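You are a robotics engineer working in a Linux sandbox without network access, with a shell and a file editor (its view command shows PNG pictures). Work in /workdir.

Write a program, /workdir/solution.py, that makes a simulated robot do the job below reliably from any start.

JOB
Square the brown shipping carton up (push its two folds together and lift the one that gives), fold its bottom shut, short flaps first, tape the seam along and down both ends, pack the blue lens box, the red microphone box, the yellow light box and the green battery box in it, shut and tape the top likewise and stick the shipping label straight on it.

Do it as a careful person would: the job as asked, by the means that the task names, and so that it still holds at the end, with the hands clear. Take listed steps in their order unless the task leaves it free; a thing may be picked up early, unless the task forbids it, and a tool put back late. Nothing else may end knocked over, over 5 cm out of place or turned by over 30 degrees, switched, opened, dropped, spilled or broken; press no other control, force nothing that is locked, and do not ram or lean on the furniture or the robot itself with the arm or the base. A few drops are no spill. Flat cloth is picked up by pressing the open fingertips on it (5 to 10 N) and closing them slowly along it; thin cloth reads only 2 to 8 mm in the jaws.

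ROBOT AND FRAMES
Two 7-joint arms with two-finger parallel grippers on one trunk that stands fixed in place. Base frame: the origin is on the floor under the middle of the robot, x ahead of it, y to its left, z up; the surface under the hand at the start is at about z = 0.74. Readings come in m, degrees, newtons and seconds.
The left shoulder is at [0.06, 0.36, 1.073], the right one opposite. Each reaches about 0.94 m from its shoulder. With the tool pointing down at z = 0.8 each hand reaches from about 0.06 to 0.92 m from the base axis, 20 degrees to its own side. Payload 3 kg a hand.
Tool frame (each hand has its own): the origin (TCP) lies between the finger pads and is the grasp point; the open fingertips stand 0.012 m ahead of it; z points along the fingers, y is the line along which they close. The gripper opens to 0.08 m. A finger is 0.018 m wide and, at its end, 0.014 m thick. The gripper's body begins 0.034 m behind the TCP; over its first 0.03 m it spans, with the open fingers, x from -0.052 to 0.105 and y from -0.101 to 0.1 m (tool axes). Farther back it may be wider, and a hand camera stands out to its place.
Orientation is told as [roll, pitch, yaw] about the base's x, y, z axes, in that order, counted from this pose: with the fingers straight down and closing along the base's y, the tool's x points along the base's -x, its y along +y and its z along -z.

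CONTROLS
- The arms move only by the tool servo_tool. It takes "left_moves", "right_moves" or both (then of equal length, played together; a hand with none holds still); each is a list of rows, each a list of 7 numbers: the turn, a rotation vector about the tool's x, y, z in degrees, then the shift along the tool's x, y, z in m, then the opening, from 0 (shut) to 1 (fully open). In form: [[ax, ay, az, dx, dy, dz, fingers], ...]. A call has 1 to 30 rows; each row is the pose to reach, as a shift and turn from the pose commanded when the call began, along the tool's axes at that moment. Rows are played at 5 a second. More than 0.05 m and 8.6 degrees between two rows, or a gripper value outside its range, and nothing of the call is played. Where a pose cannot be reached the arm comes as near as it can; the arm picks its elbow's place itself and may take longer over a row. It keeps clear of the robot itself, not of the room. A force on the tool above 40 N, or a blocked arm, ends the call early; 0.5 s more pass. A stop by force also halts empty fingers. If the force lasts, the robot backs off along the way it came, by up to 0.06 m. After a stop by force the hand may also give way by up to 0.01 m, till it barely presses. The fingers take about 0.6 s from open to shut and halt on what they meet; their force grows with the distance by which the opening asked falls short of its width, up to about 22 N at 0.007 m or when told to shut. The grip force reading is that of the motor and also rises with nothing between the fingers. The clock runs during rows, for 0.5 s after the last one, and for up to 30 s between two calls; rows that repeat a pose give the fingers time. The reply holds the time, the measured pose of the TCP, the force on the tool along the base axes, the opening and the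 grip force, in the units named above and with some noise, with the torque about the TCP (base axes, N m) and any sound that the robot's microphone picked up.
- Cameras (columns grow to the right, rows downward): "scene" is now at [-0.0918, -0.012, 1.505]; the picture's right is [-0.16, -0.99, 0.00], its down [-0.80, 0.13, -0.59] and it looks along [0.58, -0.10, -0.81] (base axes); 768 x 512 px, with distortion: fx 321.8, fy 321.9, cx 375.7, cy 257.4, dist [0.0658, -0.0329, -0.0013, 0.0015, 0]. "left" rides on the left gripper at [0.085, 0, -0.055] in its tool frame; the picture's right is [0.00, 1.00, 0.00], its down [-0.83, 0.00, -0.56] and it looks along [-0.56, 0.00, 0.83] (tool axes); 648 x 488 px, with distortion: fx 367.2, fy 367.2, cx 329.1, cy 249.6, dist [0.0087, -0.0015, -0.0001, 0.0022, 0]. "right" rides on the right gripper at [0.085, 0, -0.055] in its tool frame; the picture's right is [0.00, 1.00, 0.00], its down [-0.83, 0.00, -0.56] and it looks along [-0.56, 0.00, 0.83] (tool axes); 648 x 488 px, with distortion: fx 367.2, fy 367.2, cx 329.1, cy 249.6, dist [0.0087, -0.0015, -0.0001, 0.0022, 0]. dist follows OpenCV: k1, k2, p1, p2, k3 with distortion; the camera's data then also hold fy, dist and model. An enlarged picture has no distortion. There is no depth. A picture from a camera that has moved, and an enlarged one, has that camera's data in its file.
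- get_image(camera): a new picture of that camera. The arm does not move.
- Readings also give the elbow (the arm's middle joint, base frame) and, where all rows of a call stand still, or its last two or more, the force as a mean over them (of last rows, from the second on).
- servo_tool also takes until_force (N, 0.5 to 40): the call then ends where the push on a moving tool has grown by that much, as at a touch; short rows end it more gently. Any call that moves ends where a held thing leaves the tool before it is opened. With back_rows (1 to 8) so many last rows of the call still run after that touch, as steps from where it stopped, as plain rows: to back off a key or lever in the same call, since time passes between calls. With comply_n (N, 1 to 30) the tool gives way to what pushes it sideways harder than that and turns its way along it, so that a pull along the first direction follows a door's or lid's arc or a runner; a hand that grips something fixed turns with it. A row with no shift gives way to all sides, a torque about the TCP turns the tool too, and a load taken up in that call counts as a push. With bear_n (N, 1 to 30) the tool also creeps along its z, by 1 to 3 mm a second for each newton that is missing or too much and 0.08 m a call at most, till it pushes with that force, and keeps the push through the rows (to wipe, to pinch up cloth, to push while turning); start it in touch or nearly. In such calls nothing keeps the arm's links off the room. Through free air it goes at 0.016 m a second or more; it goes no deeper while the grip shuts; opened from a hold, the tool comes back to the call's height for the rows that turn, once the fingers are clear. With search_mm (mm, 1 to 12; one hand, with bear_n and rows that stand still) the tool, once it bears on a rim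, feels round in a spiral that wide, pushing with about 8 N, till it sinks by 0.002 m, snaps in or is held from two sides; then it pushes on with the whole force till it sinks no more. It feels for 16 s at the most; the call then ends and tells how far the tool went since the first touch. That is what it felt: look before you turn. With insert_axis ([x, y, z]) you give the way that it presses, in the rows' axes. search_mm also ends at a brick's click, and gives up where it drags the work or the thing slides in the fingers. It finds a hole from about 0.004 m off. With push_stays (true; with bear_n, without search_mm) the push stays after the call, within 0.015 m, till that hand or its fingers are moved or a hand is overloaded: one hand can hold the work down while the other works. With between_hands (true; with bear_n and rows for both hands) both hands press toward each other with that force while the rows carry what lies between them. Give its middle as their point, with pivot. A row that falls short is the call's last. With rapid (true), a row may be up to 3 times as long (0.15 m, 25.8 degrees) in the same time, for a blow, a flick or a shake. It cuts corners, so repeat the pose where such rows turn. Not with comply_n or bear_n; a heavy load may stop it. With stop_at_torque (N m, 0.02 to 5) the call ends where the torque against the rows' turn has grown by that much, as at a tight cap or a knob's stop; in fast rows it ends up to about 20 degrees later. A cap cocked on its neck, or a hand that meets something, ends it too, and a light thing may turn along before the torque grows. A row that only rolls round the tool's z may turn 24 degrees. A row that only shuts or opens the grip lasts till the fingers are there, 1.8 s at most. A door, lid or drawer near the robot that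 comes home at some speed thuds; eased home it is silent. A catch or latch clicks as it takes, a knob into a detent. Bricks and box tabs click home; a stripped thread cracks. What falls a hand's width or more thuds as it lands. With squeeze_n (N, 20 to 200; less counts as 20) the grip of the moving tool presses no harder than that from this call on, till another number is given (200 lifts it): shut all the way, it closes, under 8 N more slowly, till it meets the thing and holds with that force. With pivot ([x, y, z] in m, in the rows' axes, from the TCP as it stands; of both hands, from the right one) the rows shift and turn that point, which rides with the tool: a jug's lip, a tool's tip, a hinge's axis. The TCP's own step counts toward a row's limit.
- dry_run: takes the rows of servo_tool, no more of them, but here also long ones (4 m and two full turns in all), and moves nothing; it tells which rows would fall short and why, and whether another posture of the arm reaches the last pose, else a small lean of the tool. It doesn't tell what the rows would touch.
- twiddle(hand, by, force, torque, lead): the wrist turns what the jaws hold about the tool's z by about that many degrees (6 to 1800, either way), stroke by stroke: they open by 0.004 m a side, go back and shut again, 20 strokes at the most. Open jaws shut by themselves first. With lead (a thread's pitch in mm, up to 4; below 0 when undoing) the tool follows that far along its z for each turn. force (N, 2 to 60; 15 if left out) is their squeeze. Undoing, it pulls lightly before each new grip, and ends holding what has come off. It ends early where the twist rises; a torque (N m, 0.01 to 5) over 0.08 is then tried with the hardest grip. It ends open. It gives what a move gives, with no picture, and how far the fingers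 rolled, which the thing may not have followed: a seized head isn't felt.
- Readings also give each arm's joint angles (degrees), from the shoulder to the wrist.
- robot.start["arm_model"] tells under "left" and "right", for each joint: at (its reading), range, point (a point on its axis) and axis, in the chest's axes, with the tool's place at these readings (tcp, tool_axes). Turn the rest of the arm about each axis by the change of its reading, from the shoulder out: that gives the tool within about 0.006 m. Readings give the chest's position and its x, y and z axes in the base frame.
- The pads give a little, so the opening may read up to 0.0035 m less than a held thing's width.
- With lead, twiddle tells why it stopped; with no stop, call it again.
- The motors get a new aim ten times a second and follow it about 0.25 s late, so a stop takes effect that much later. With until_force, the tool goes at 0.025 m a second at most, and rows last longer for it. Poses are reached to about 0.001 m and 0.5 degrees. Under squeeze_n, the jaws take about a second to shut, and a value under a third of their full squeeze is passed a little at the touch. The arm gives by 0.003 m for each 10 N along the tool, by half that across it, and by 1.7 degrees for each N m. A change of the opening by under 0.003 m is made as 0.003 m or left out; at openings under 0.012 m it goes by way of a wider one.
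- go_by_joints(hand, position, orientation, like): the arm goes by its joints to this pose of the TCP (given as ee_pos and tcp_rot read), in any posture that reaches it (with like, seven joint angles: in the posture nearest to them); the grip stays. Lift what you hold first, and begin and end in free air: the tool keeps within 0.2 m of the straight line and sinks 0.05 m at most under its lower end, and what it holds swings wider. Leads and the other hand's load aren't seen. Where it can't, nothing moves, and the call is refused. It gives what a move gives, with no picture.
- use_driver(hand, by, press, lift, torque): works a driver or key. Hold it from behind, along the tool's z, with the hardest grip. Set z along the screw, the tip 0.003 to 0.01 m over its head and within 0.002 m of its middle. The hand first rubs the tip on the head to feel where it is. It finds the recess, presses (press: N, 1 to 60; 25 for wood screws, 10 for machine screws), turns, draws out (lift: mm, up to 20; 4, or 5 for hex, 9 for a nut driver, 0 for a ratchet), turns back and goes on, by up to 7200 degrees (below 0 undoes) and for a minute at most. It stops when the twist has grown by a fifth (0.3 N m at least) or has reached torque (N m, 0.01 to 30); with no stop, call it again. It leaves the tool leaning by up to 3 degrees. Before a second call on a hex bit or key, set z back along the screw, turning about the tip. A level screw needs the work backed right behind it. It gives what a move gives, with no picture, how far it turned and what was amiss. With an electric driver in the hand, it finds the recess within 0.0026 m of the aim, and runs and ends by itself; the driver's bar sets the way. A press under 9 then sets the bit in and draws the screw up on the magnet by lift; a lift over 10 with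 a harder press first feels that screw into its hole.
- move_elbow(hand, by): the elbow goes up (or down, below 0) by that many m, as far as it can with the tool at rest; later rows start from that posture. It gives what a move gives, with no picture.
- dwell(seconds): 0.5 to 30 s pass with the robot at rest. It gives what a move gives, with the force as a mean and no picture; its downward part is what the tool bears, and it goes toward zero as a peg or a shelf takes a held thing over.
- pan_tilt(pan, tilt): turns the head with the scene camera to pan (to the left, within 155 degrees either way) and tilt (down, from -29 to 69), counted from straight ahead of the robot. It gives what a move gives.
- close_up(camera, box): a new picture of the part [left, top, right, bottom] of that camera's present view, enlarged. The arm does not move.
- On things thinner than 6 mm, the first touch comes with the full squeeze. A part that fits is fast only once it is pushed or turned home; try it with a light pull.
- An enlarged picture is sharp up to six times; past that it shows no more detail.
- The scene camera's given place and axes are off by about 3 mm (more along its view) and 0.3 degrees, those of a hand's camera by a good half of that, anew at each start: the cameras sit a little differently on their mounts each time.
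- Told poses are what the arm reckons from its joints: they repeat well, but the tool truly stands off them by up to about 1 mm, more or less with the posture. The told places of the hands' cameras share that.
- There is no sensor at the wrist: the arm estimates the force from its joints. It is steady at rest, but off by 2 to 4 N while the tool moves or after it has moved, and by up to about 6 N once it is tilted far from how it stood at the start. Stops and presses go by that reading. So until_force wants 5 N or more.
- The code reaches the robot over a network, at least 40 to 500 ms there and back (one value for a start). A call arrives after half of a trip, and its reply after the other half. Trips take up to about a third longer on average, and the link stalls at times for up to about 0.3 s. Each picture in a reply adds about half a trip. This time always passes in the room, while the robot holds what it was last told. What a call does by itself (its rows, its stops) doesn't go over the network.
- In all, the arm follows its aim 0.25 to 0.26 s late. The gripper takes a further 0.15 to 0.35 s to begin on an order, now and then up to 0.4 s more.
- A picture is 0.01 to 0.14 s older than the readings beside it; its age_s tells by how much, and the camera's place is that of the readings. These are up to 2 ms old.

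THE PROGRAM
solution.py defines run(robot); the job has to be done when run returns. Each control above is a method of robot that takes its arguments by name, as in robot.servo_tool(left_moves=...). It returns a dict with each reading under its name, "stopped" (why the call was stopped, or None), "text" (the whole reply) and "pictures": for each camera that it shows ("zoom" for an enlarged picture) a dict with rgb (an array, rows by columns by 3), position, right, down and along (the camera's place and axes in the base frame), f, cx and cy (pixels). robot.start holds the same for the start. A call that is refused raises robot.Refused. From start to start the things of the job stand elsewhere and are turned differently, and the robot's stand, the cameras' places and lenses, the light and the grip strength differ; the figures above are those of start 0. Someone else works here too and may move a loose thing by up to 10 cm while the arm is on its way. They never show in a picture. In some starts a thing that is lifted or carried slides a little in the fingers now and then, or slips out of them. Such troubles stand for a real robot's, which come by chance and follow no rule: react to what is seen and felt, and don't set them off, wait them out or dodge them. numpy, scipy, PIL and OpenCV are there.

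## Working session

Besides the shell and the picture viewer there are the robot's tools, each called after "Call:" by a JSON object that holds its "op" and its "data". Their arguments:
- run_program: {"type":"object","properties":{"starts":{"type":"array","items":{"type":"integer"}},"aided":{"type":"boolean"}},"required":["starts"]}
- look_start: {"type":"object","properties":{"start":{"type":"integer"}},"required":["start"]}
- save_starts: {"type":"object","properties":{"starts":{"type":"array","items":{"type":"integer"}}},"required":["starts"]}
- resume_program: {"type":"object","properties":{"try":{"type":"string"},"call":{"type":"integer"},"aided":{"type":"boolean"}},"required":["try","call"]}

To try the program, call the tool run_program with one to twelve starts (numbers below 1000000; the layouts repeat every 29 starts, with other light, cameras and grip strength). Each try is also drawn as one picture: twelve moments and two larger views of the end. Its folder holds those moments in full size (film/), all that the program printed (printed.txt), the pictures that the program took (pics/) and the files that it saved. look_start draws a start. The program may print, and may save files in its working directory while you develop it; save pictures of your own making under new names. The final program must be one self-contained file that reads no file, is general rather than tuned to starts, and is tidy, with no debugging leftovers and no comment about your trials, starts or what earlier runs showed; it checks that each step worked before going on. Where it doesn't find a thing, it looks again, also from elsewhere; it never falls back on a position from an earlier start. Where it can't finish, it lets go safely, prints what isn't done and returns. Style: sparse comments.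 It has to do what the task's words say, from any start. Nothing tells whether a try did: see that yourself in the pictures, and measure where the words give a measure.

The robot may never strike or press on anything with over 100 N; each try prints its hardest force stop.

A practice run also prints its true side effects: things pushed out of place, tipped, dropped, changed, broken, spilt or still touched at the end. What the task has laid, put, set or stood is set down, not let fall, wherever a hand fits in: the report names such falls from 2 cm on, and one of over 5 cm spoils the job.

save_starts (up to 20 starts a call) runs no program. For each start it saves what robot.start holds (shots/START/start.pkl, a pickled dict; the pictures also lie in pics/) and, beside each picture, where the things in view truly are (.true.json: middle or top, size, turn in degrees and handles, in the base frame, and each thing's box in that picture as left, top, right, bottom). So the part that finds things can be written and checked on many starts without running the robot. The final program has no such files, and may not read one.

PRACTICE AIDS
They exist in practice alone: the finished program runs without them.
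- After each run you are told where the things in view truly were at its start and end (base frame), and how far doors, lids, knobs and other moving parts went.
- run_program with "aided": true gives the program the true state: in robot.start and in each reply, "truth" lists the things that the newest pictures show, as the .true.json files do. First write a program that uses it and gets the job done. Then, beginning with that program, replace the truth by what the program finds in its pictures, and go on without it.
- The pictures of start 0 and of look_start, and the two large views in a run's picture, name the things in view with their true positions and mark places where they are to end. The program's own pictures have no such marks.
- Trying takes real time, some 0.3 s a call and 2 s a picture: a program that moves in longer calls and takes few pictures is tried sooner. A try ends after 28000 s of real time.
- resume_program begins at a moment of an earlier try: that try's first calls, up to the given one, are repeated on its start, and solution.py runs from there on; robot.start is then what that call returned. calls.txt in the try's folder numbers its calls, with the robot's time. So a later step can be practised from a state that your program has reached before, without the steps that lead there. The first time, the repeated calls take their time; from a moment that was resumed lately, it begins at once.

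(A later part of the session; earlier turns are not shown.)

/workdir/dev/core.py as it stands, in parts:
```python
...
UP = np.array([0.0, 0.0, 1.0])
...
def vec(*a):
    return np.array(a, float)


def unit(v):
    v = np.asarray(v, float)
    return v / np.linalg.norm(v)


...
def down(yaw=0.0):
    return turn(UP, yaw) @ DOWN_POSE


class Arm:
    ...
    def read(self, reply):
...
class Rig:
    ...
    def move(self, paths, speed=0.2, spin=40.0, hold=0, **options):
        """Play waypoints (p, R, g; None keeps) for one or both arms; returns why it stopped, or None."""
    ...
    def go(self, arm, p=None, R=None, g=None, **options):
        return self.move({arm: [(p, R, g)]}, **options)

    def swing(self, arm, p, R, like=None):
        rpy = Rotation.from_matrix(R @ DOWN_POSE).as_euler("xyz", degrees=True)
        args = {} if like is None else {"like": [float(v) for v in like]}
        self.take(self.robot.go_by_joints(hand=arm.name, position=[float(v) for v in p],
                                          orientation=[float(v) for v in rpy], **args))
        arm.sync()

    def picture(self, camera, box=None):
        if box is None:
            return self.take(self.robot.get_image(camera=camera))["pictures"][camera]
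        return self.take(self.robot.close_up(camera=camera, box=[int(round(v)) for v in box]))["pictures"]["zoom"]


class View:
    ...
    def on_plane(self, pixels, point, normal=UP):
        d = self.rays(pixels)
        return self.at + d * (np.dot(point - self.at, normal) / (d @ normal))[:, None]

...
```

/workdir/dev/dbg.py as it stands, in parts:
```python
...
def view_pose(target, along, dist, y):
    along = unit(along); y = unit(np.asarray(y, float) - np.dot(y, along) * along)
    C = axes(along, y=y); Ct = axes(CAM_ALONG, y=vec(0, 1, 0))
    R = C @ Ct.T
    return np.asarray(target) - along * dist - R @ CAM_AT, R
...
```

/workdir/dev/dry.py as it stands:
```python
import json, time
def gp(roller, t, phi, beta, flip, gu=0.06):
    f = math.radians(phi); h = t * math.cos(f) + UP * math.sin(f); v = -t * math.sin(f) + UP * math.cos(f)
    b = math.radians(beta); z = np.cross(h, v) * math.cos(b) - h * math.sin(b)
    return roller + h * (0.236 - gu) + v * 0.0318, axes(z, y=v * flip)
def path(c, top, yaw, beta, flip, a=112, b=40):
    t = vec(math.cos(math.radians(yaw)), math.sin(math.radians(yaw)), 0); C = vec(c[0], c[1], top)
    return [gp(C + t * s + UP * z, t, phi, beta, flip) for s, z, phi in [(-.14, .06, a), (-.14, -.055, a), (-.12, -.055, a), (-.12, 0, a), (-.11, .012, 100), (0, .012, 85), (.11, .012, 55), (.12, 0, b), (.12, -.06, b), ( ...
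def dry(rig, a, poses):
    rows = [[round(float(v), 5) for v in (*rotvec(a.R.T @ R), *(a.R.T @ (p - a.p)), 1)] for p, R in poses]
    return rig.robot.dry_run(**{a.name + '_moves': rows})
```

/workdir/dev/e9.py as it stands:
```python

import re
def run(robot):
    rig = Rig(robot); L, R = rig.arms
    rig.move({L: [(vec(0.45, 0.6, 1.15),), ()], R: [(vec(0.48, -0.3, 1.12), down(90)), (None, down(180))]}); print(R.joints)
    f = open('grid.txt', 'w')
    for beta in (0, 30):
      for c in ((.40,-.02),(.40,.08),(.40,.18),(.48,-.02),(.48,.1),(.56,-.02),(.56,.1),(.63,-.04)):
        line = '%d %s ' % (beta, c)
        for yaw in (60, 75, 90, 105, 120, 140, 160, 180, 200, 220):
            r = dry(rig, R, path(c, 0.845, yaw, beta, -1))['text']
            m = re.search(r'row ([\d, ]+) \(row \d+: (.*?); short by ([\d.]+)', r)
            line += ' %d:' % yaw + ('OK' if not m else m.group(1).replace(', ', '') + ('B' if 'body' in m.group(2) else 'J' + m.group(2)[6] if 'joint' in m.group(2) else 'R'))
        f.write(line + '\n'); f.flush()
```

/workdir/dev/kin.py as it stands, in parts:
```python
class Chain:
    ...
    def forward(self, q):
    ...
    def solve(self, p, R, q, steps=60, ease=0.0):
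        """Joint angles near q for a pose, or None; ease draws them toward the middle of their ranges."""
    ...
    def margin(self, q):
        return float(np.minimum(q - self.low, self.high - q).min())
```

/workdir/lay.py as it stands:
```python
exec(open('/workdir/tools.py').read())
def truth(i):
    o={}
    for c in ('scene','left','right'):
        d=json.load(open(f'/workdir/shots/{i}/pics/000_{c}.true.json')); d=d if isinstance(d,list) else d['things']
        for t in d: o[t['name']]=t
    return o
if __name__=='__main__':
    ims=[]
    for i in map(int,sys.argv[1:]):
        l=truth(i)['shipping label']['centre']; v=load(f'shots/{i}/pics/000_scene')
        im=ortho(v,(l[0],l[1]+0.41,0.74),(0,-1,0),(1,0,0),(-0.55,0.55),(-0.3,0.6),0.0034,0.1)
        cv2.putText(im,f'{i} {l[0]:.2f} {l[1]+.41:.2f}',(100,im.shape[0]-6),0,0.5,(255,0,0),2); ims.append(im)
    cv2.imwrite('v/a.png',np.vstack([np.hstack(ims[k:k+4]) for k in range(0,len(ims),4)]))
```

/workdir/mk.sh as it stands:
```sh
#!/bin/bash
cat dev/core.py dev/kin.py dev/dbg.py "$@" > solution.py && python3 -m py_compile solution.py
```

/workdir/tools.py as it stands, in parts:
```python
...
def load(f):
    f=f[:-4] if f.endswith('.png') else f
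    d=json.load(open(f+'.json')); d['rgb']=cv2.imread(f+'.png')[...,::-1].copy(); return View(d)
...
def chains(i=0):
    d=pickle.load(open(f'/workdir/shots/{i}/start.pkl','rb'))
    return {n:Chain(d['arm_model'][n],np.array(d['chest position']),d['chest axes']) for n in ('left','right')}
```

```bash
cd /workdir
cat > ik_sw.py <<'E'
exec(open('/workdir/tools.py').read()); exec(open('/workdir/dev/dry.py').read())
ch=chains(25)['right']; S=ch.point[1]
def swivel(q):
    pts=ch.forward(q)[2]; w=unit(pts[4]-S); e=pts[3]-S; e=unit(e-w*(e@w)); up=unit(UP-w*w[2]); return math.degrees(math.atan2(e@np.cross(w,up),e@up))
def manifold(p,R,rng,n=6):
    out=[]
    for i in range(n):
        q=ch.solve(p,R,rng.uniform(ch.low,ch.high)*0.6+0.2*(ch.low+ch.high),steps=80)
        if q is None or any(np.abs(q-o).max()<12 for o in out): continue
        for sg in (1,-1):
            qq=q; last=None
            for k in range(80):
                at,rot,pts,sp=ch.forward(qq); J=np.vstack([np.cross(sp,at-pts).T,sp.T]); nv=np.linalg.svd(J)[2][-1]
                nv=nv*sg if last is None else nv*np.sign(nv@last); last=nv
                q1=ch.solve(p,R,qq+nv*8,steps=10)
                if q1 is None or ch.margin(q1)<2: break
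                qq=q1; out.append(qq)
    return out
if __name__=='__main__':
  rng=np.random.default_rng(0)
  for c,yaw,beta in eval(sys.argv[1]):
    print(c,yaw,beta,'   swivel -60..120 step 10: margin/10 (J5 sign: letters = negative)')
    P=path(c,0.845,yaw,beta,-1)
    for k in (2,3,4,5,6,7,8,9):
        M=[(swivel(q),q) for q in manifold(*P[k],rng,10) if q[1]>-60 and abs(q[0])<120]
        rows=[]
        for sg in (1,-1):
            rows.append(''.join((lambda m:'.' if m<0 else str(min(9,int(m/10))))(max([ch.margin(q) for s,q in M if abs(s-b)<=5 and q[4]*sg>0]+[-1])) for b in range(-60,121,10)))
        print('  ',k,*rows)
E
time python3 ik_sw.py "[((.40,.03),145,28),((.52,.03),145,28),((.40,-.1),145,28),((.62,-.04),145,28)]"
```

```text
(0.4, 0.03) 145 28    swivel -60..120 step 10: margin/10 (J5 sign: letters = negative)
   2 2333344444432210... .........0111......
   3 3333333444432...... ............3211...
   4 23333333343110..... ........00123321...
   5 2222110............ .........0122221...
   6 000................ 0...0111...........
   7 .10................ ......2333222210...
   8 ................... .....1122332210....
   9 00................. ......0112222100...
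(0.52, 0.03) 145 28    swivel -60..120 step 10: margin/10 (J5 sign: letters = negative)
   2 3344556665543...... ............3210...
   3 3445566665443...... ............3210...
   4 334455555433110.... ........01123210...
   5 233333220.......... ..........1222200..
   6 0.................. ......11222221110..
   7 ................... .....1223322110....
   8 ................... ....01.............
   9 ................... ...................
(0.4, -0.1) 145 28    swivel -60..120 step 10: margin/10 (J5 sign: letters = negative)
   2 3333333333333...... .............210...
   3 3333333333332...... ............2211...
   4 2222222222221...... ............2......
   5 .00111111.......... ...................
   6 ................... ...................
   7 00................. ..011110...........
   8 ................... ....001............
   9 ................... ...................
(0.62, -0.04) 145 28    swivel -60..120 step 10: margin/10 (J5 sign: letters = negative)
   2 3445555555443...... ............2210...
   3 3455666665543...... ............22100..
   4 345567766544....... ............3211...
   5 33444444433........ ..........233320...
   6 00................. ...................
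   7 ................... .....0111111000....
   8 ................... .....01111000......
   9 ................... .......00000.00....
real	0m3.697s
user	0m3.650s
sys	0m0.085s
```

```bash
cd /workdir && cat > t1.py <<'E'
exec(open('/workdir/tools.py').read())
v=load('runs/026_start25/pics/130_zoom'); A,B=v.on_plane([(26,197),(408,219)],vec(0,0,.742)); print(A,B,np.linalg.norm(A-B))
v=load('runs/017_start25/pics/031_zoom'); e=unit(B-A)
for px,P in (((170,9),A),((408,17),B)):
    Q=v.on_plane([px],P,e)[0]; print(Q,np.linalg.norm(Q-P),math.degrees(math.acos(unit(Q-P)[2])))
E
python3 t1.py; python3 lay.py 2 7 9 11 12 15 16 17 19 21 24 27
```

```text
[0.938 0.324 0.742] [ 0.8779 -0.0957  0.742 ] 0.42401672381431144
[1.0896 0.3023 0.9999] 0.299919798616861 30.70701849149304
[ 0.9982 -0.1129  1.0175] 0.3010955225328158 23.79264881007263
```

View /workdir/v/a.png

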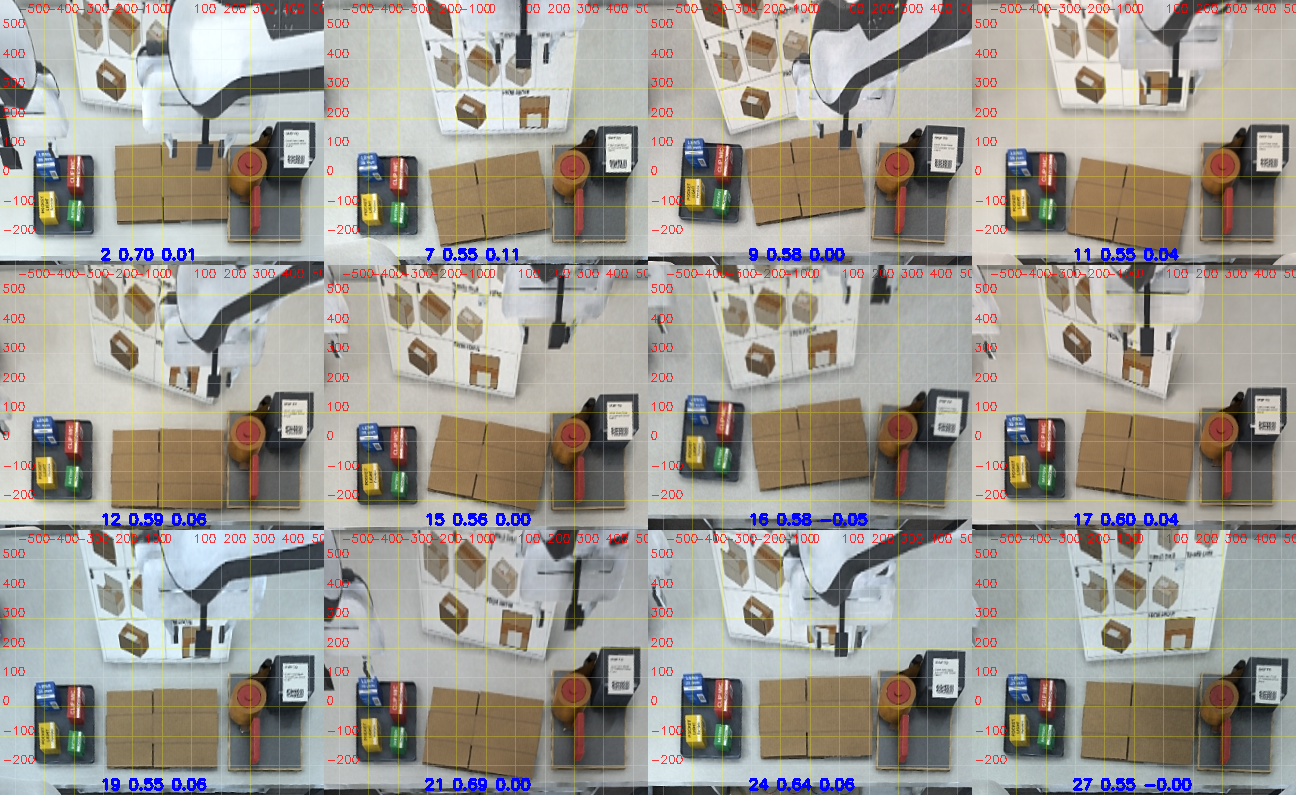

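```bash
cd /workdir && python3 - <<'E'
s=open('dev/dry.py').read()
s=s.replace("def path(c, top, yaw, beta, flip, a=112, b=40):","def path(c, top, yaw, beta, flip, a=109, b=44, gu=0.06):").replace("t, phi, beta, flip) for s","t, phi, beta, flip, gu) for s")
open('dev/dry.py','w').write(s)
open('dev/e9.py','w').write('''
import re
def run(robot):
    rig = Rig(robot); L, R = rig.arms
    rig.move({L: [(vec(0.45, 0.7, 1.15),), ()], R: [(vec(0.45, -0.3, 1.12), down(0))]}); print(R.joints)
    f = open('grid.txt', 'w')
    for beta, gu in ((0, 0.06), (-15, 0.045), (-25, 0.02)):
      for c in ((.38,.03),(.38,.07),(.38,.12),(.38,.2),(.42,.03),(.42,.08),(.46,.03),(.46,.08),(.52,.03),(.585,.0),(.63,-.08)):
        line = '%d %s ' % (beta, c)
        for yaw in (170, 180, 190, 200):
          line += ' %d:' % yaw
          for top in (0.845, 0.925):
            r = dry(rig, R, path(c, top, yaw, beta, 1, gu=gu))['text']
            m = re.search(r'row ([\\d, ]+) \\(row \\d+: (.*?); short by ([\\d.]+)', r)
            line += ('OK' if not m else m.group(1).replace(', ', '')[:4] + ('B' if 'body' in m.group(2) else 'J' + m.group(2)[6] if 'joint' in m.group(2) else 'R')) + '/'
        f.write(line + '\\n'); f.flush()
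''')
E
./mk.sh dev/dry.py dev/e9.py
```

```text
(no output)
```

Call:
{"op": "resume_program", "data": {"try": "027_start25", "call": 1}}

```text
start 25: the program ran to its end; ended at 79 s after 265 calls; force stops 0; side effects: none; picture: runs/029_start25/film.png
truly, at the start (base frame, m): brown shipping carton middle [0.557, 0.113, 0.742], turned -92.0 degrees; blue lens box middle [0.708, 0.387, 0.766], turned -86.0 degrees; brown shipping carton inside top [0.512, 0.115, 0.823], turned -92.0 degrees; red microphone box middle [0.682, 0.299, 0.76], turned -2.0 degrees; yellow light box middle [0.575, 0.389, 0.759], turned 3.0 degrees; green battery box middle [0.558, 0.299, 0.758], turned -5.0 degrees; shipping label middle [0.7, -0.397, 0.825], turned -90.0 degrees; brown shipping carton back bottom flap middle [0.459, -0.043, 0.751], turned to 0.0 degrees (shut 90.0, open 0.0); brown shipping carton back wall middle [0.551, -0.047, 0.751], turned to 178.0 degrees (shut 90.0, open 0.0); brown shipping carton back top flap middle [0.642, -0.05, 0.751], turned to 0.0 degrees (shut 90.0, open 0.0); brown shipping carton front bottom flap middle [0.466, 0.117, 0.742], turned to 0.0 degrees (shut 90.0, open 0.0); shallow goods tray middle [0.63, 0.345, 0.747], turned -90.0 degrees; brown shipping carton left bottom flap middle [0.471, 0.147, 0.748], turned to 0.0 degrees (shut 90.0, open 0.0); brown shipping carton left wall middle [0.558, 0.143, 0.748], turned to 2.0 degrees (shut 90.0, open 0.0); brown shipping carton front top flap middle [0.648, 0.109, 0.742], turned to 0.0 degrees (shut 90.0, open 0.0); brown shipping carton left top flap middle [0.646, 0.14, 0.748], turned to 0.0 degrees (shut 90.0, open 0.0)
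truly, at the end (base frame, m): brown shipping carton middle [0.557, 0.113, 0.742], turned -92.0 degrees; blue lens box middle [0.708, 0.387, 0.766], turned -86.0 degrees; brown shipping carton inside top [0.512, 0.115, 0.823], turned -92.0 degrees; red microphone box middle [0.682, 0.299, 0.76], turned -2.0 degrees; yellow light box middle [0.575, 0.389, 0.759], turned 3.0 degrees; green battery box middle [0.558, 0.299, 0.758], turned -5.0 degrees; shipping label middle [0.7, -0.397, 0.825], turned -90.0 degrees; red tape gun middle [0.64, -0.272, 0.779], turned 0.0 degrees; packing tool board middle [0.64, -0.335, 0.745], turned -90.0 degrees; brown shipping carton right bottom flap middle [0.462, -0.073, 0.745], turned to -0.0 degrees (shut 90.0, open 0.0); label feeder middle [0.726, -0.397, 0.787], turned -90.0 degrees; brown shipping carton right wall middle [0.549, -0.077, 0.745], turned to 2.0 degrees (shut 90.0, open 0.0); brown shipping carton back bottom flap middle [0.459, -0.043, 0.751], turned to 0.0 degrees (shut 90.0, open 0.0)
truly, parts that move: brown shipping carton back bottom flap turns from 90 (shut) to 0 (open) degrees: 0 at the start, 0 to 0 on the way, 0 at the end; brown shipping carton back wall turns from 90 (shut) to 0 (open) degrees: 178 at the start, 178 to 178 on the way, 178 at the end; brown shipping carton back top flap turns from 90 (shut) to 0 (open) degrees: 0 at the start, 0 to 0 on the way, 0 at the end; brown shipping carton front bottom flap turns from 90 (shut) to 0 (open) degrees: 0 at the start, 0 to 0 on the way, 0 at the end; brown shipping carton left bottom flap turns from 90 (shut) to 0 (open) degrees: 0 at the start, 0 to 0 on the way, 0 at the end; brown shipping carton left wall turns from 90 (shut) to 0 (open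) degrees: 2 at the start, 2 to 2 on the way, 2 at the end; brown shipping carton front top flap turns from 90 (shut) to 0 (open) degrees: 0 at the start, 0 to 0 on the way, 0 at the end; brown shipping carton left top flap turns from 90 (shut) to 0 (open) degrees: 0 at the start, 0 to 0 on the way, 0 at the end
[  4.4 -28.9   3.9 140.2   2.   68.6   7. ]
```

```bash
cd /workdir && cat runs/029*/grid.txt
```

```text
0 (0.38, 0.03)  170:11J5/8910J5/ 180:OK/OK/ 190:OK/8910B/ 200:8911J4/8910J4/
0 (0.38, 0.07)  170:11J5/7891J5/ 180:OK/OK/ 190:OK/OK/ 200:OK/OK/
0 (0.38, 0.12)  170:7811J5/7891J5/ 180:OK/OK/ 190:OK/OK/ 200:OK/OK/
0 (0.38, 0.2)  170:7891J5/7891J5/ 180:OK/OK/ 190:OK/OK/ 200:OK/OK/
0 (0.42, 0.03)  170:OK/OK/ 180:OK/OK/ 190:OK/OK/ 200:OK/89J4/
0 (0.42, 0.08)  170:11J5/8911J5/ 180:OK/OK/ 190:OK/OK/ 200:OK/OK/
0 (0.46, 0.03)  170:OK/OK/ 180:OK/OK/ 190:OK/OK/ 200:OK/OK/
0 (0.46, 0.08)  170:OK/OK/ 180:OK/OK/ 190:OK/OK/ 200:OK/OK/
0 (0.52, 0.03)  170:OK/OK/ 180:OK/OK/ 190:OK/OK/ 200:OK/OK/
0 (0.585, 0.0)  170:OK/OK/ 180:OK/OK/ 190:12R/12R/ 200:1234R/1234R/
0 (0.63, -0.08)  170:OK/OK/ 180:2R/OK/ 190:1234R/1234R/ 200:1234R/1234R/
-15 (0.38, 0.03)  170:OK/OK/ 180:OK/OK/ 190:OK/OK/ 200:11J4/8911J4/
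-15 (0.38, 0.07)  170:OK/OK/ 180:OK/OK/ 190:OK/OK/ 200:OK/OK/
-15 (0.38, 0.12)  170:OK/OK/ 180:OK/OK/ 190:OK/OK/ 200:OK/OK/
-15 (0.38, 0.2)  170:OK/7891R/ 180:OK/OK/ 190:OK/OK/ 200:OK/OK/
-15 (0.42, 0.03)  170:OK/OK/ 180:OK/OK/ 190:OK/OK/ 200:OK/OK/
-15 (0.42, 0.08)  170:OK/OK/ 180:OK/OK/ 190:OK/OK/ 200:OK/OK/
-15 (0.46, 0.03)  170:OK/OK/ 180:OK/OK/ 190:OK/OK/ 200:OK/OK/
-15 (0.46, 0.08)  170:OK/OK/ 180:OK/OK/ 190:OK/OK/ 200:OK/OK/
-15 (0.52, 0.03)  170:OK/OK/ 180:OK/OK/ 190:OK/OK/ 200:OK/OK/
-15 (0.585, 0.0)  170:OK/OK/ 180:OK/OK/ 190:2R/OK/ 200:1234R/1234R/
-15 (0.63, -0.08)  170:OK/OK/ 180:OK/OK/ 190:1234R/12R/ 200:1234R/1234R/
-25 (0.38, 0.03)  170:OK/OK/ 180:OK/OK/ 190:11J4/89J4/ 200:OK/11J4/
-25 (0.38, 0.07)  170:OK/OK/ 180:OK/OK/ 190:OK/OK/ 200:OK/OK/
-25 (0.38, 0.12)  170:OK/OK/ 180:OK/OK/ 190:OK/OK/ 200:OK/OK/
-25 (0.38, 0.2)  170:11R/7891R/ 180:OK/11R/ 190:OK/OK/ 200:OK/OK/
-25 (0.42, 0.03)  170:OK/OK/ 180:OK/OK/ 190:OK/OK/ 200:OK/OK/
-25 (0.42, 0.08)  170:OK/OK/ 180:OK/OK/ 190:OK/OK/ 200:OK/OK/
-25 (0.46, 0.03)  170:OK/OK/ 180:OK/OK/ 190:OK/OK/ 200:OK/OK/
-25 (0.46, 0.08)  170:OK/OK/ 180:OK/OK/ 190:OK/OK/ 200:OK/OK/
-25 (0.52, 0.03)  170:OK/OK/ 180:OK/OK/ 190:OK/OK/ 200:OK/OK/
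-25 (0.585, 0.0)  170:OK/OK/ 180:OK/OK/ 190:2R/OK/ 200:1234J5/1234R/
-25 (0.63, -0.08)  170:OK/OK/ 180:OK/OK/ 190:1234R/12R/ 200:1234R/1234R/
```

```bash
cd /workdir
python3 - <<'E'
exec(open('/workdir/lay.py').read().split("if __name__")[0])
for i in (1,25,0,6):
    t=truth(i)
    for k in ('label feeder','shipping label','packing tool board'):
        if k in t: print(i,{a:b for a,b in t[k].items() if a!='box'})
print(set(k for i in range(29) for k in truth(i) if 'carton' not in k))
E
cat > dev/e10.py <<'E'
def run(robot):
    rig = Rig(robot); L, R = rig.arms
    tgt = vec(0.655, -0.397, 0.815)
    for along, s, d in (((0.0, 0.93, -0.37), 1, 0.2), ((0.9, 0.0, -0.45), 1, 0.2), ((0.45, 0.85, 0.0), -1, 0.25)):
        p, Rm = view_pose(tgt, along, d, s * np.cross(along, UP)); print(p, Rm[:, 2])
        if s < 0: continue
        try: rig.swing(R, p + 0.08 * UP, Rm); rig.go(R, p)
        except robot.Refused as e: print(e); continue
        rig.picture('right', [144, 100, 504, 370])
E
./mk.sh dev/e10.py
```

```text
1 {'name': 'shipping label', 'centre': [0.5, -0.297, 0.825], 'size': [0.076, 0.114, 0.0], 'yaw': -90.0, 'tilt': 0, 'foot_top_z': [0.824, 0.826]}
25 {'name': 'shipping label', 'centre': [0.7, -0.397, 0.825], 'size': [0.076, 0.114, 0.0], 'yaw': -90.0, 'tilt': 0, 'foot_top_z': [0.824, 0.826]}
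0 {'name': 'shipping label', 'centre': [0.492, -0.463, 0.825], 'size': [0.076, 0.114, 0.0], 'yaw': -92.0, 'tilt': 0, 'foot_top_z': [0.824, 0.826]}
6 {'name': 'shipping label', 'centre': [0.5, -0.498, 0.825], 'size': [0.076, 0.114, 0.0], 'yaw': -93.0, 'tilt': 0, 'foot_top_z': [0.824, 0.826]}
6 {'name': 'packing tool board', 'centre': [0.443, -0.433, 0.745], 'size': [0.25, 0.33, 0.01], 'yaw': -93.0, 'tilt': 0, 'foot_top_z': [0.74, 0.75]}
{'packing tool board', 'red microphone box', 'lilac t-shirt', 'blue lens box', 'green battery box', 'yellow light box', 'label feeder', 'shipping label', 'red tape gun', 'shallow goods tray'}
```

```bash
cd /workdir && ls dev runs | head -80 && cat mk.sh
```

```text
dev:
cart.py
core.py
dbg.py
dbg2.txt
dry.py
e1.py
e10.py
e2.py
e2_square.py
e3.py
e4.py
e5.py
e6.py
e7.py
e8.py
e9.py
gun.py
kin.py

runs:
003_start1
004_start0
005_start0
006_start0
007_start0
008_start0
009_start19
010_start25
011_start25
012_start25
013_start25
014_start25
015_start25
016_start25
017_start25
018_start25
019_start25
020_start25
021_start25
022_start25
023_start25
024_start25
025_start25
026_start25
027_start25
028_start25
029_start25
#!/bin/bash
cat dev/core.py dev/kin.py dev/dbg.py "$@" > solution.py && python3 -m py_compile solution.py
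```

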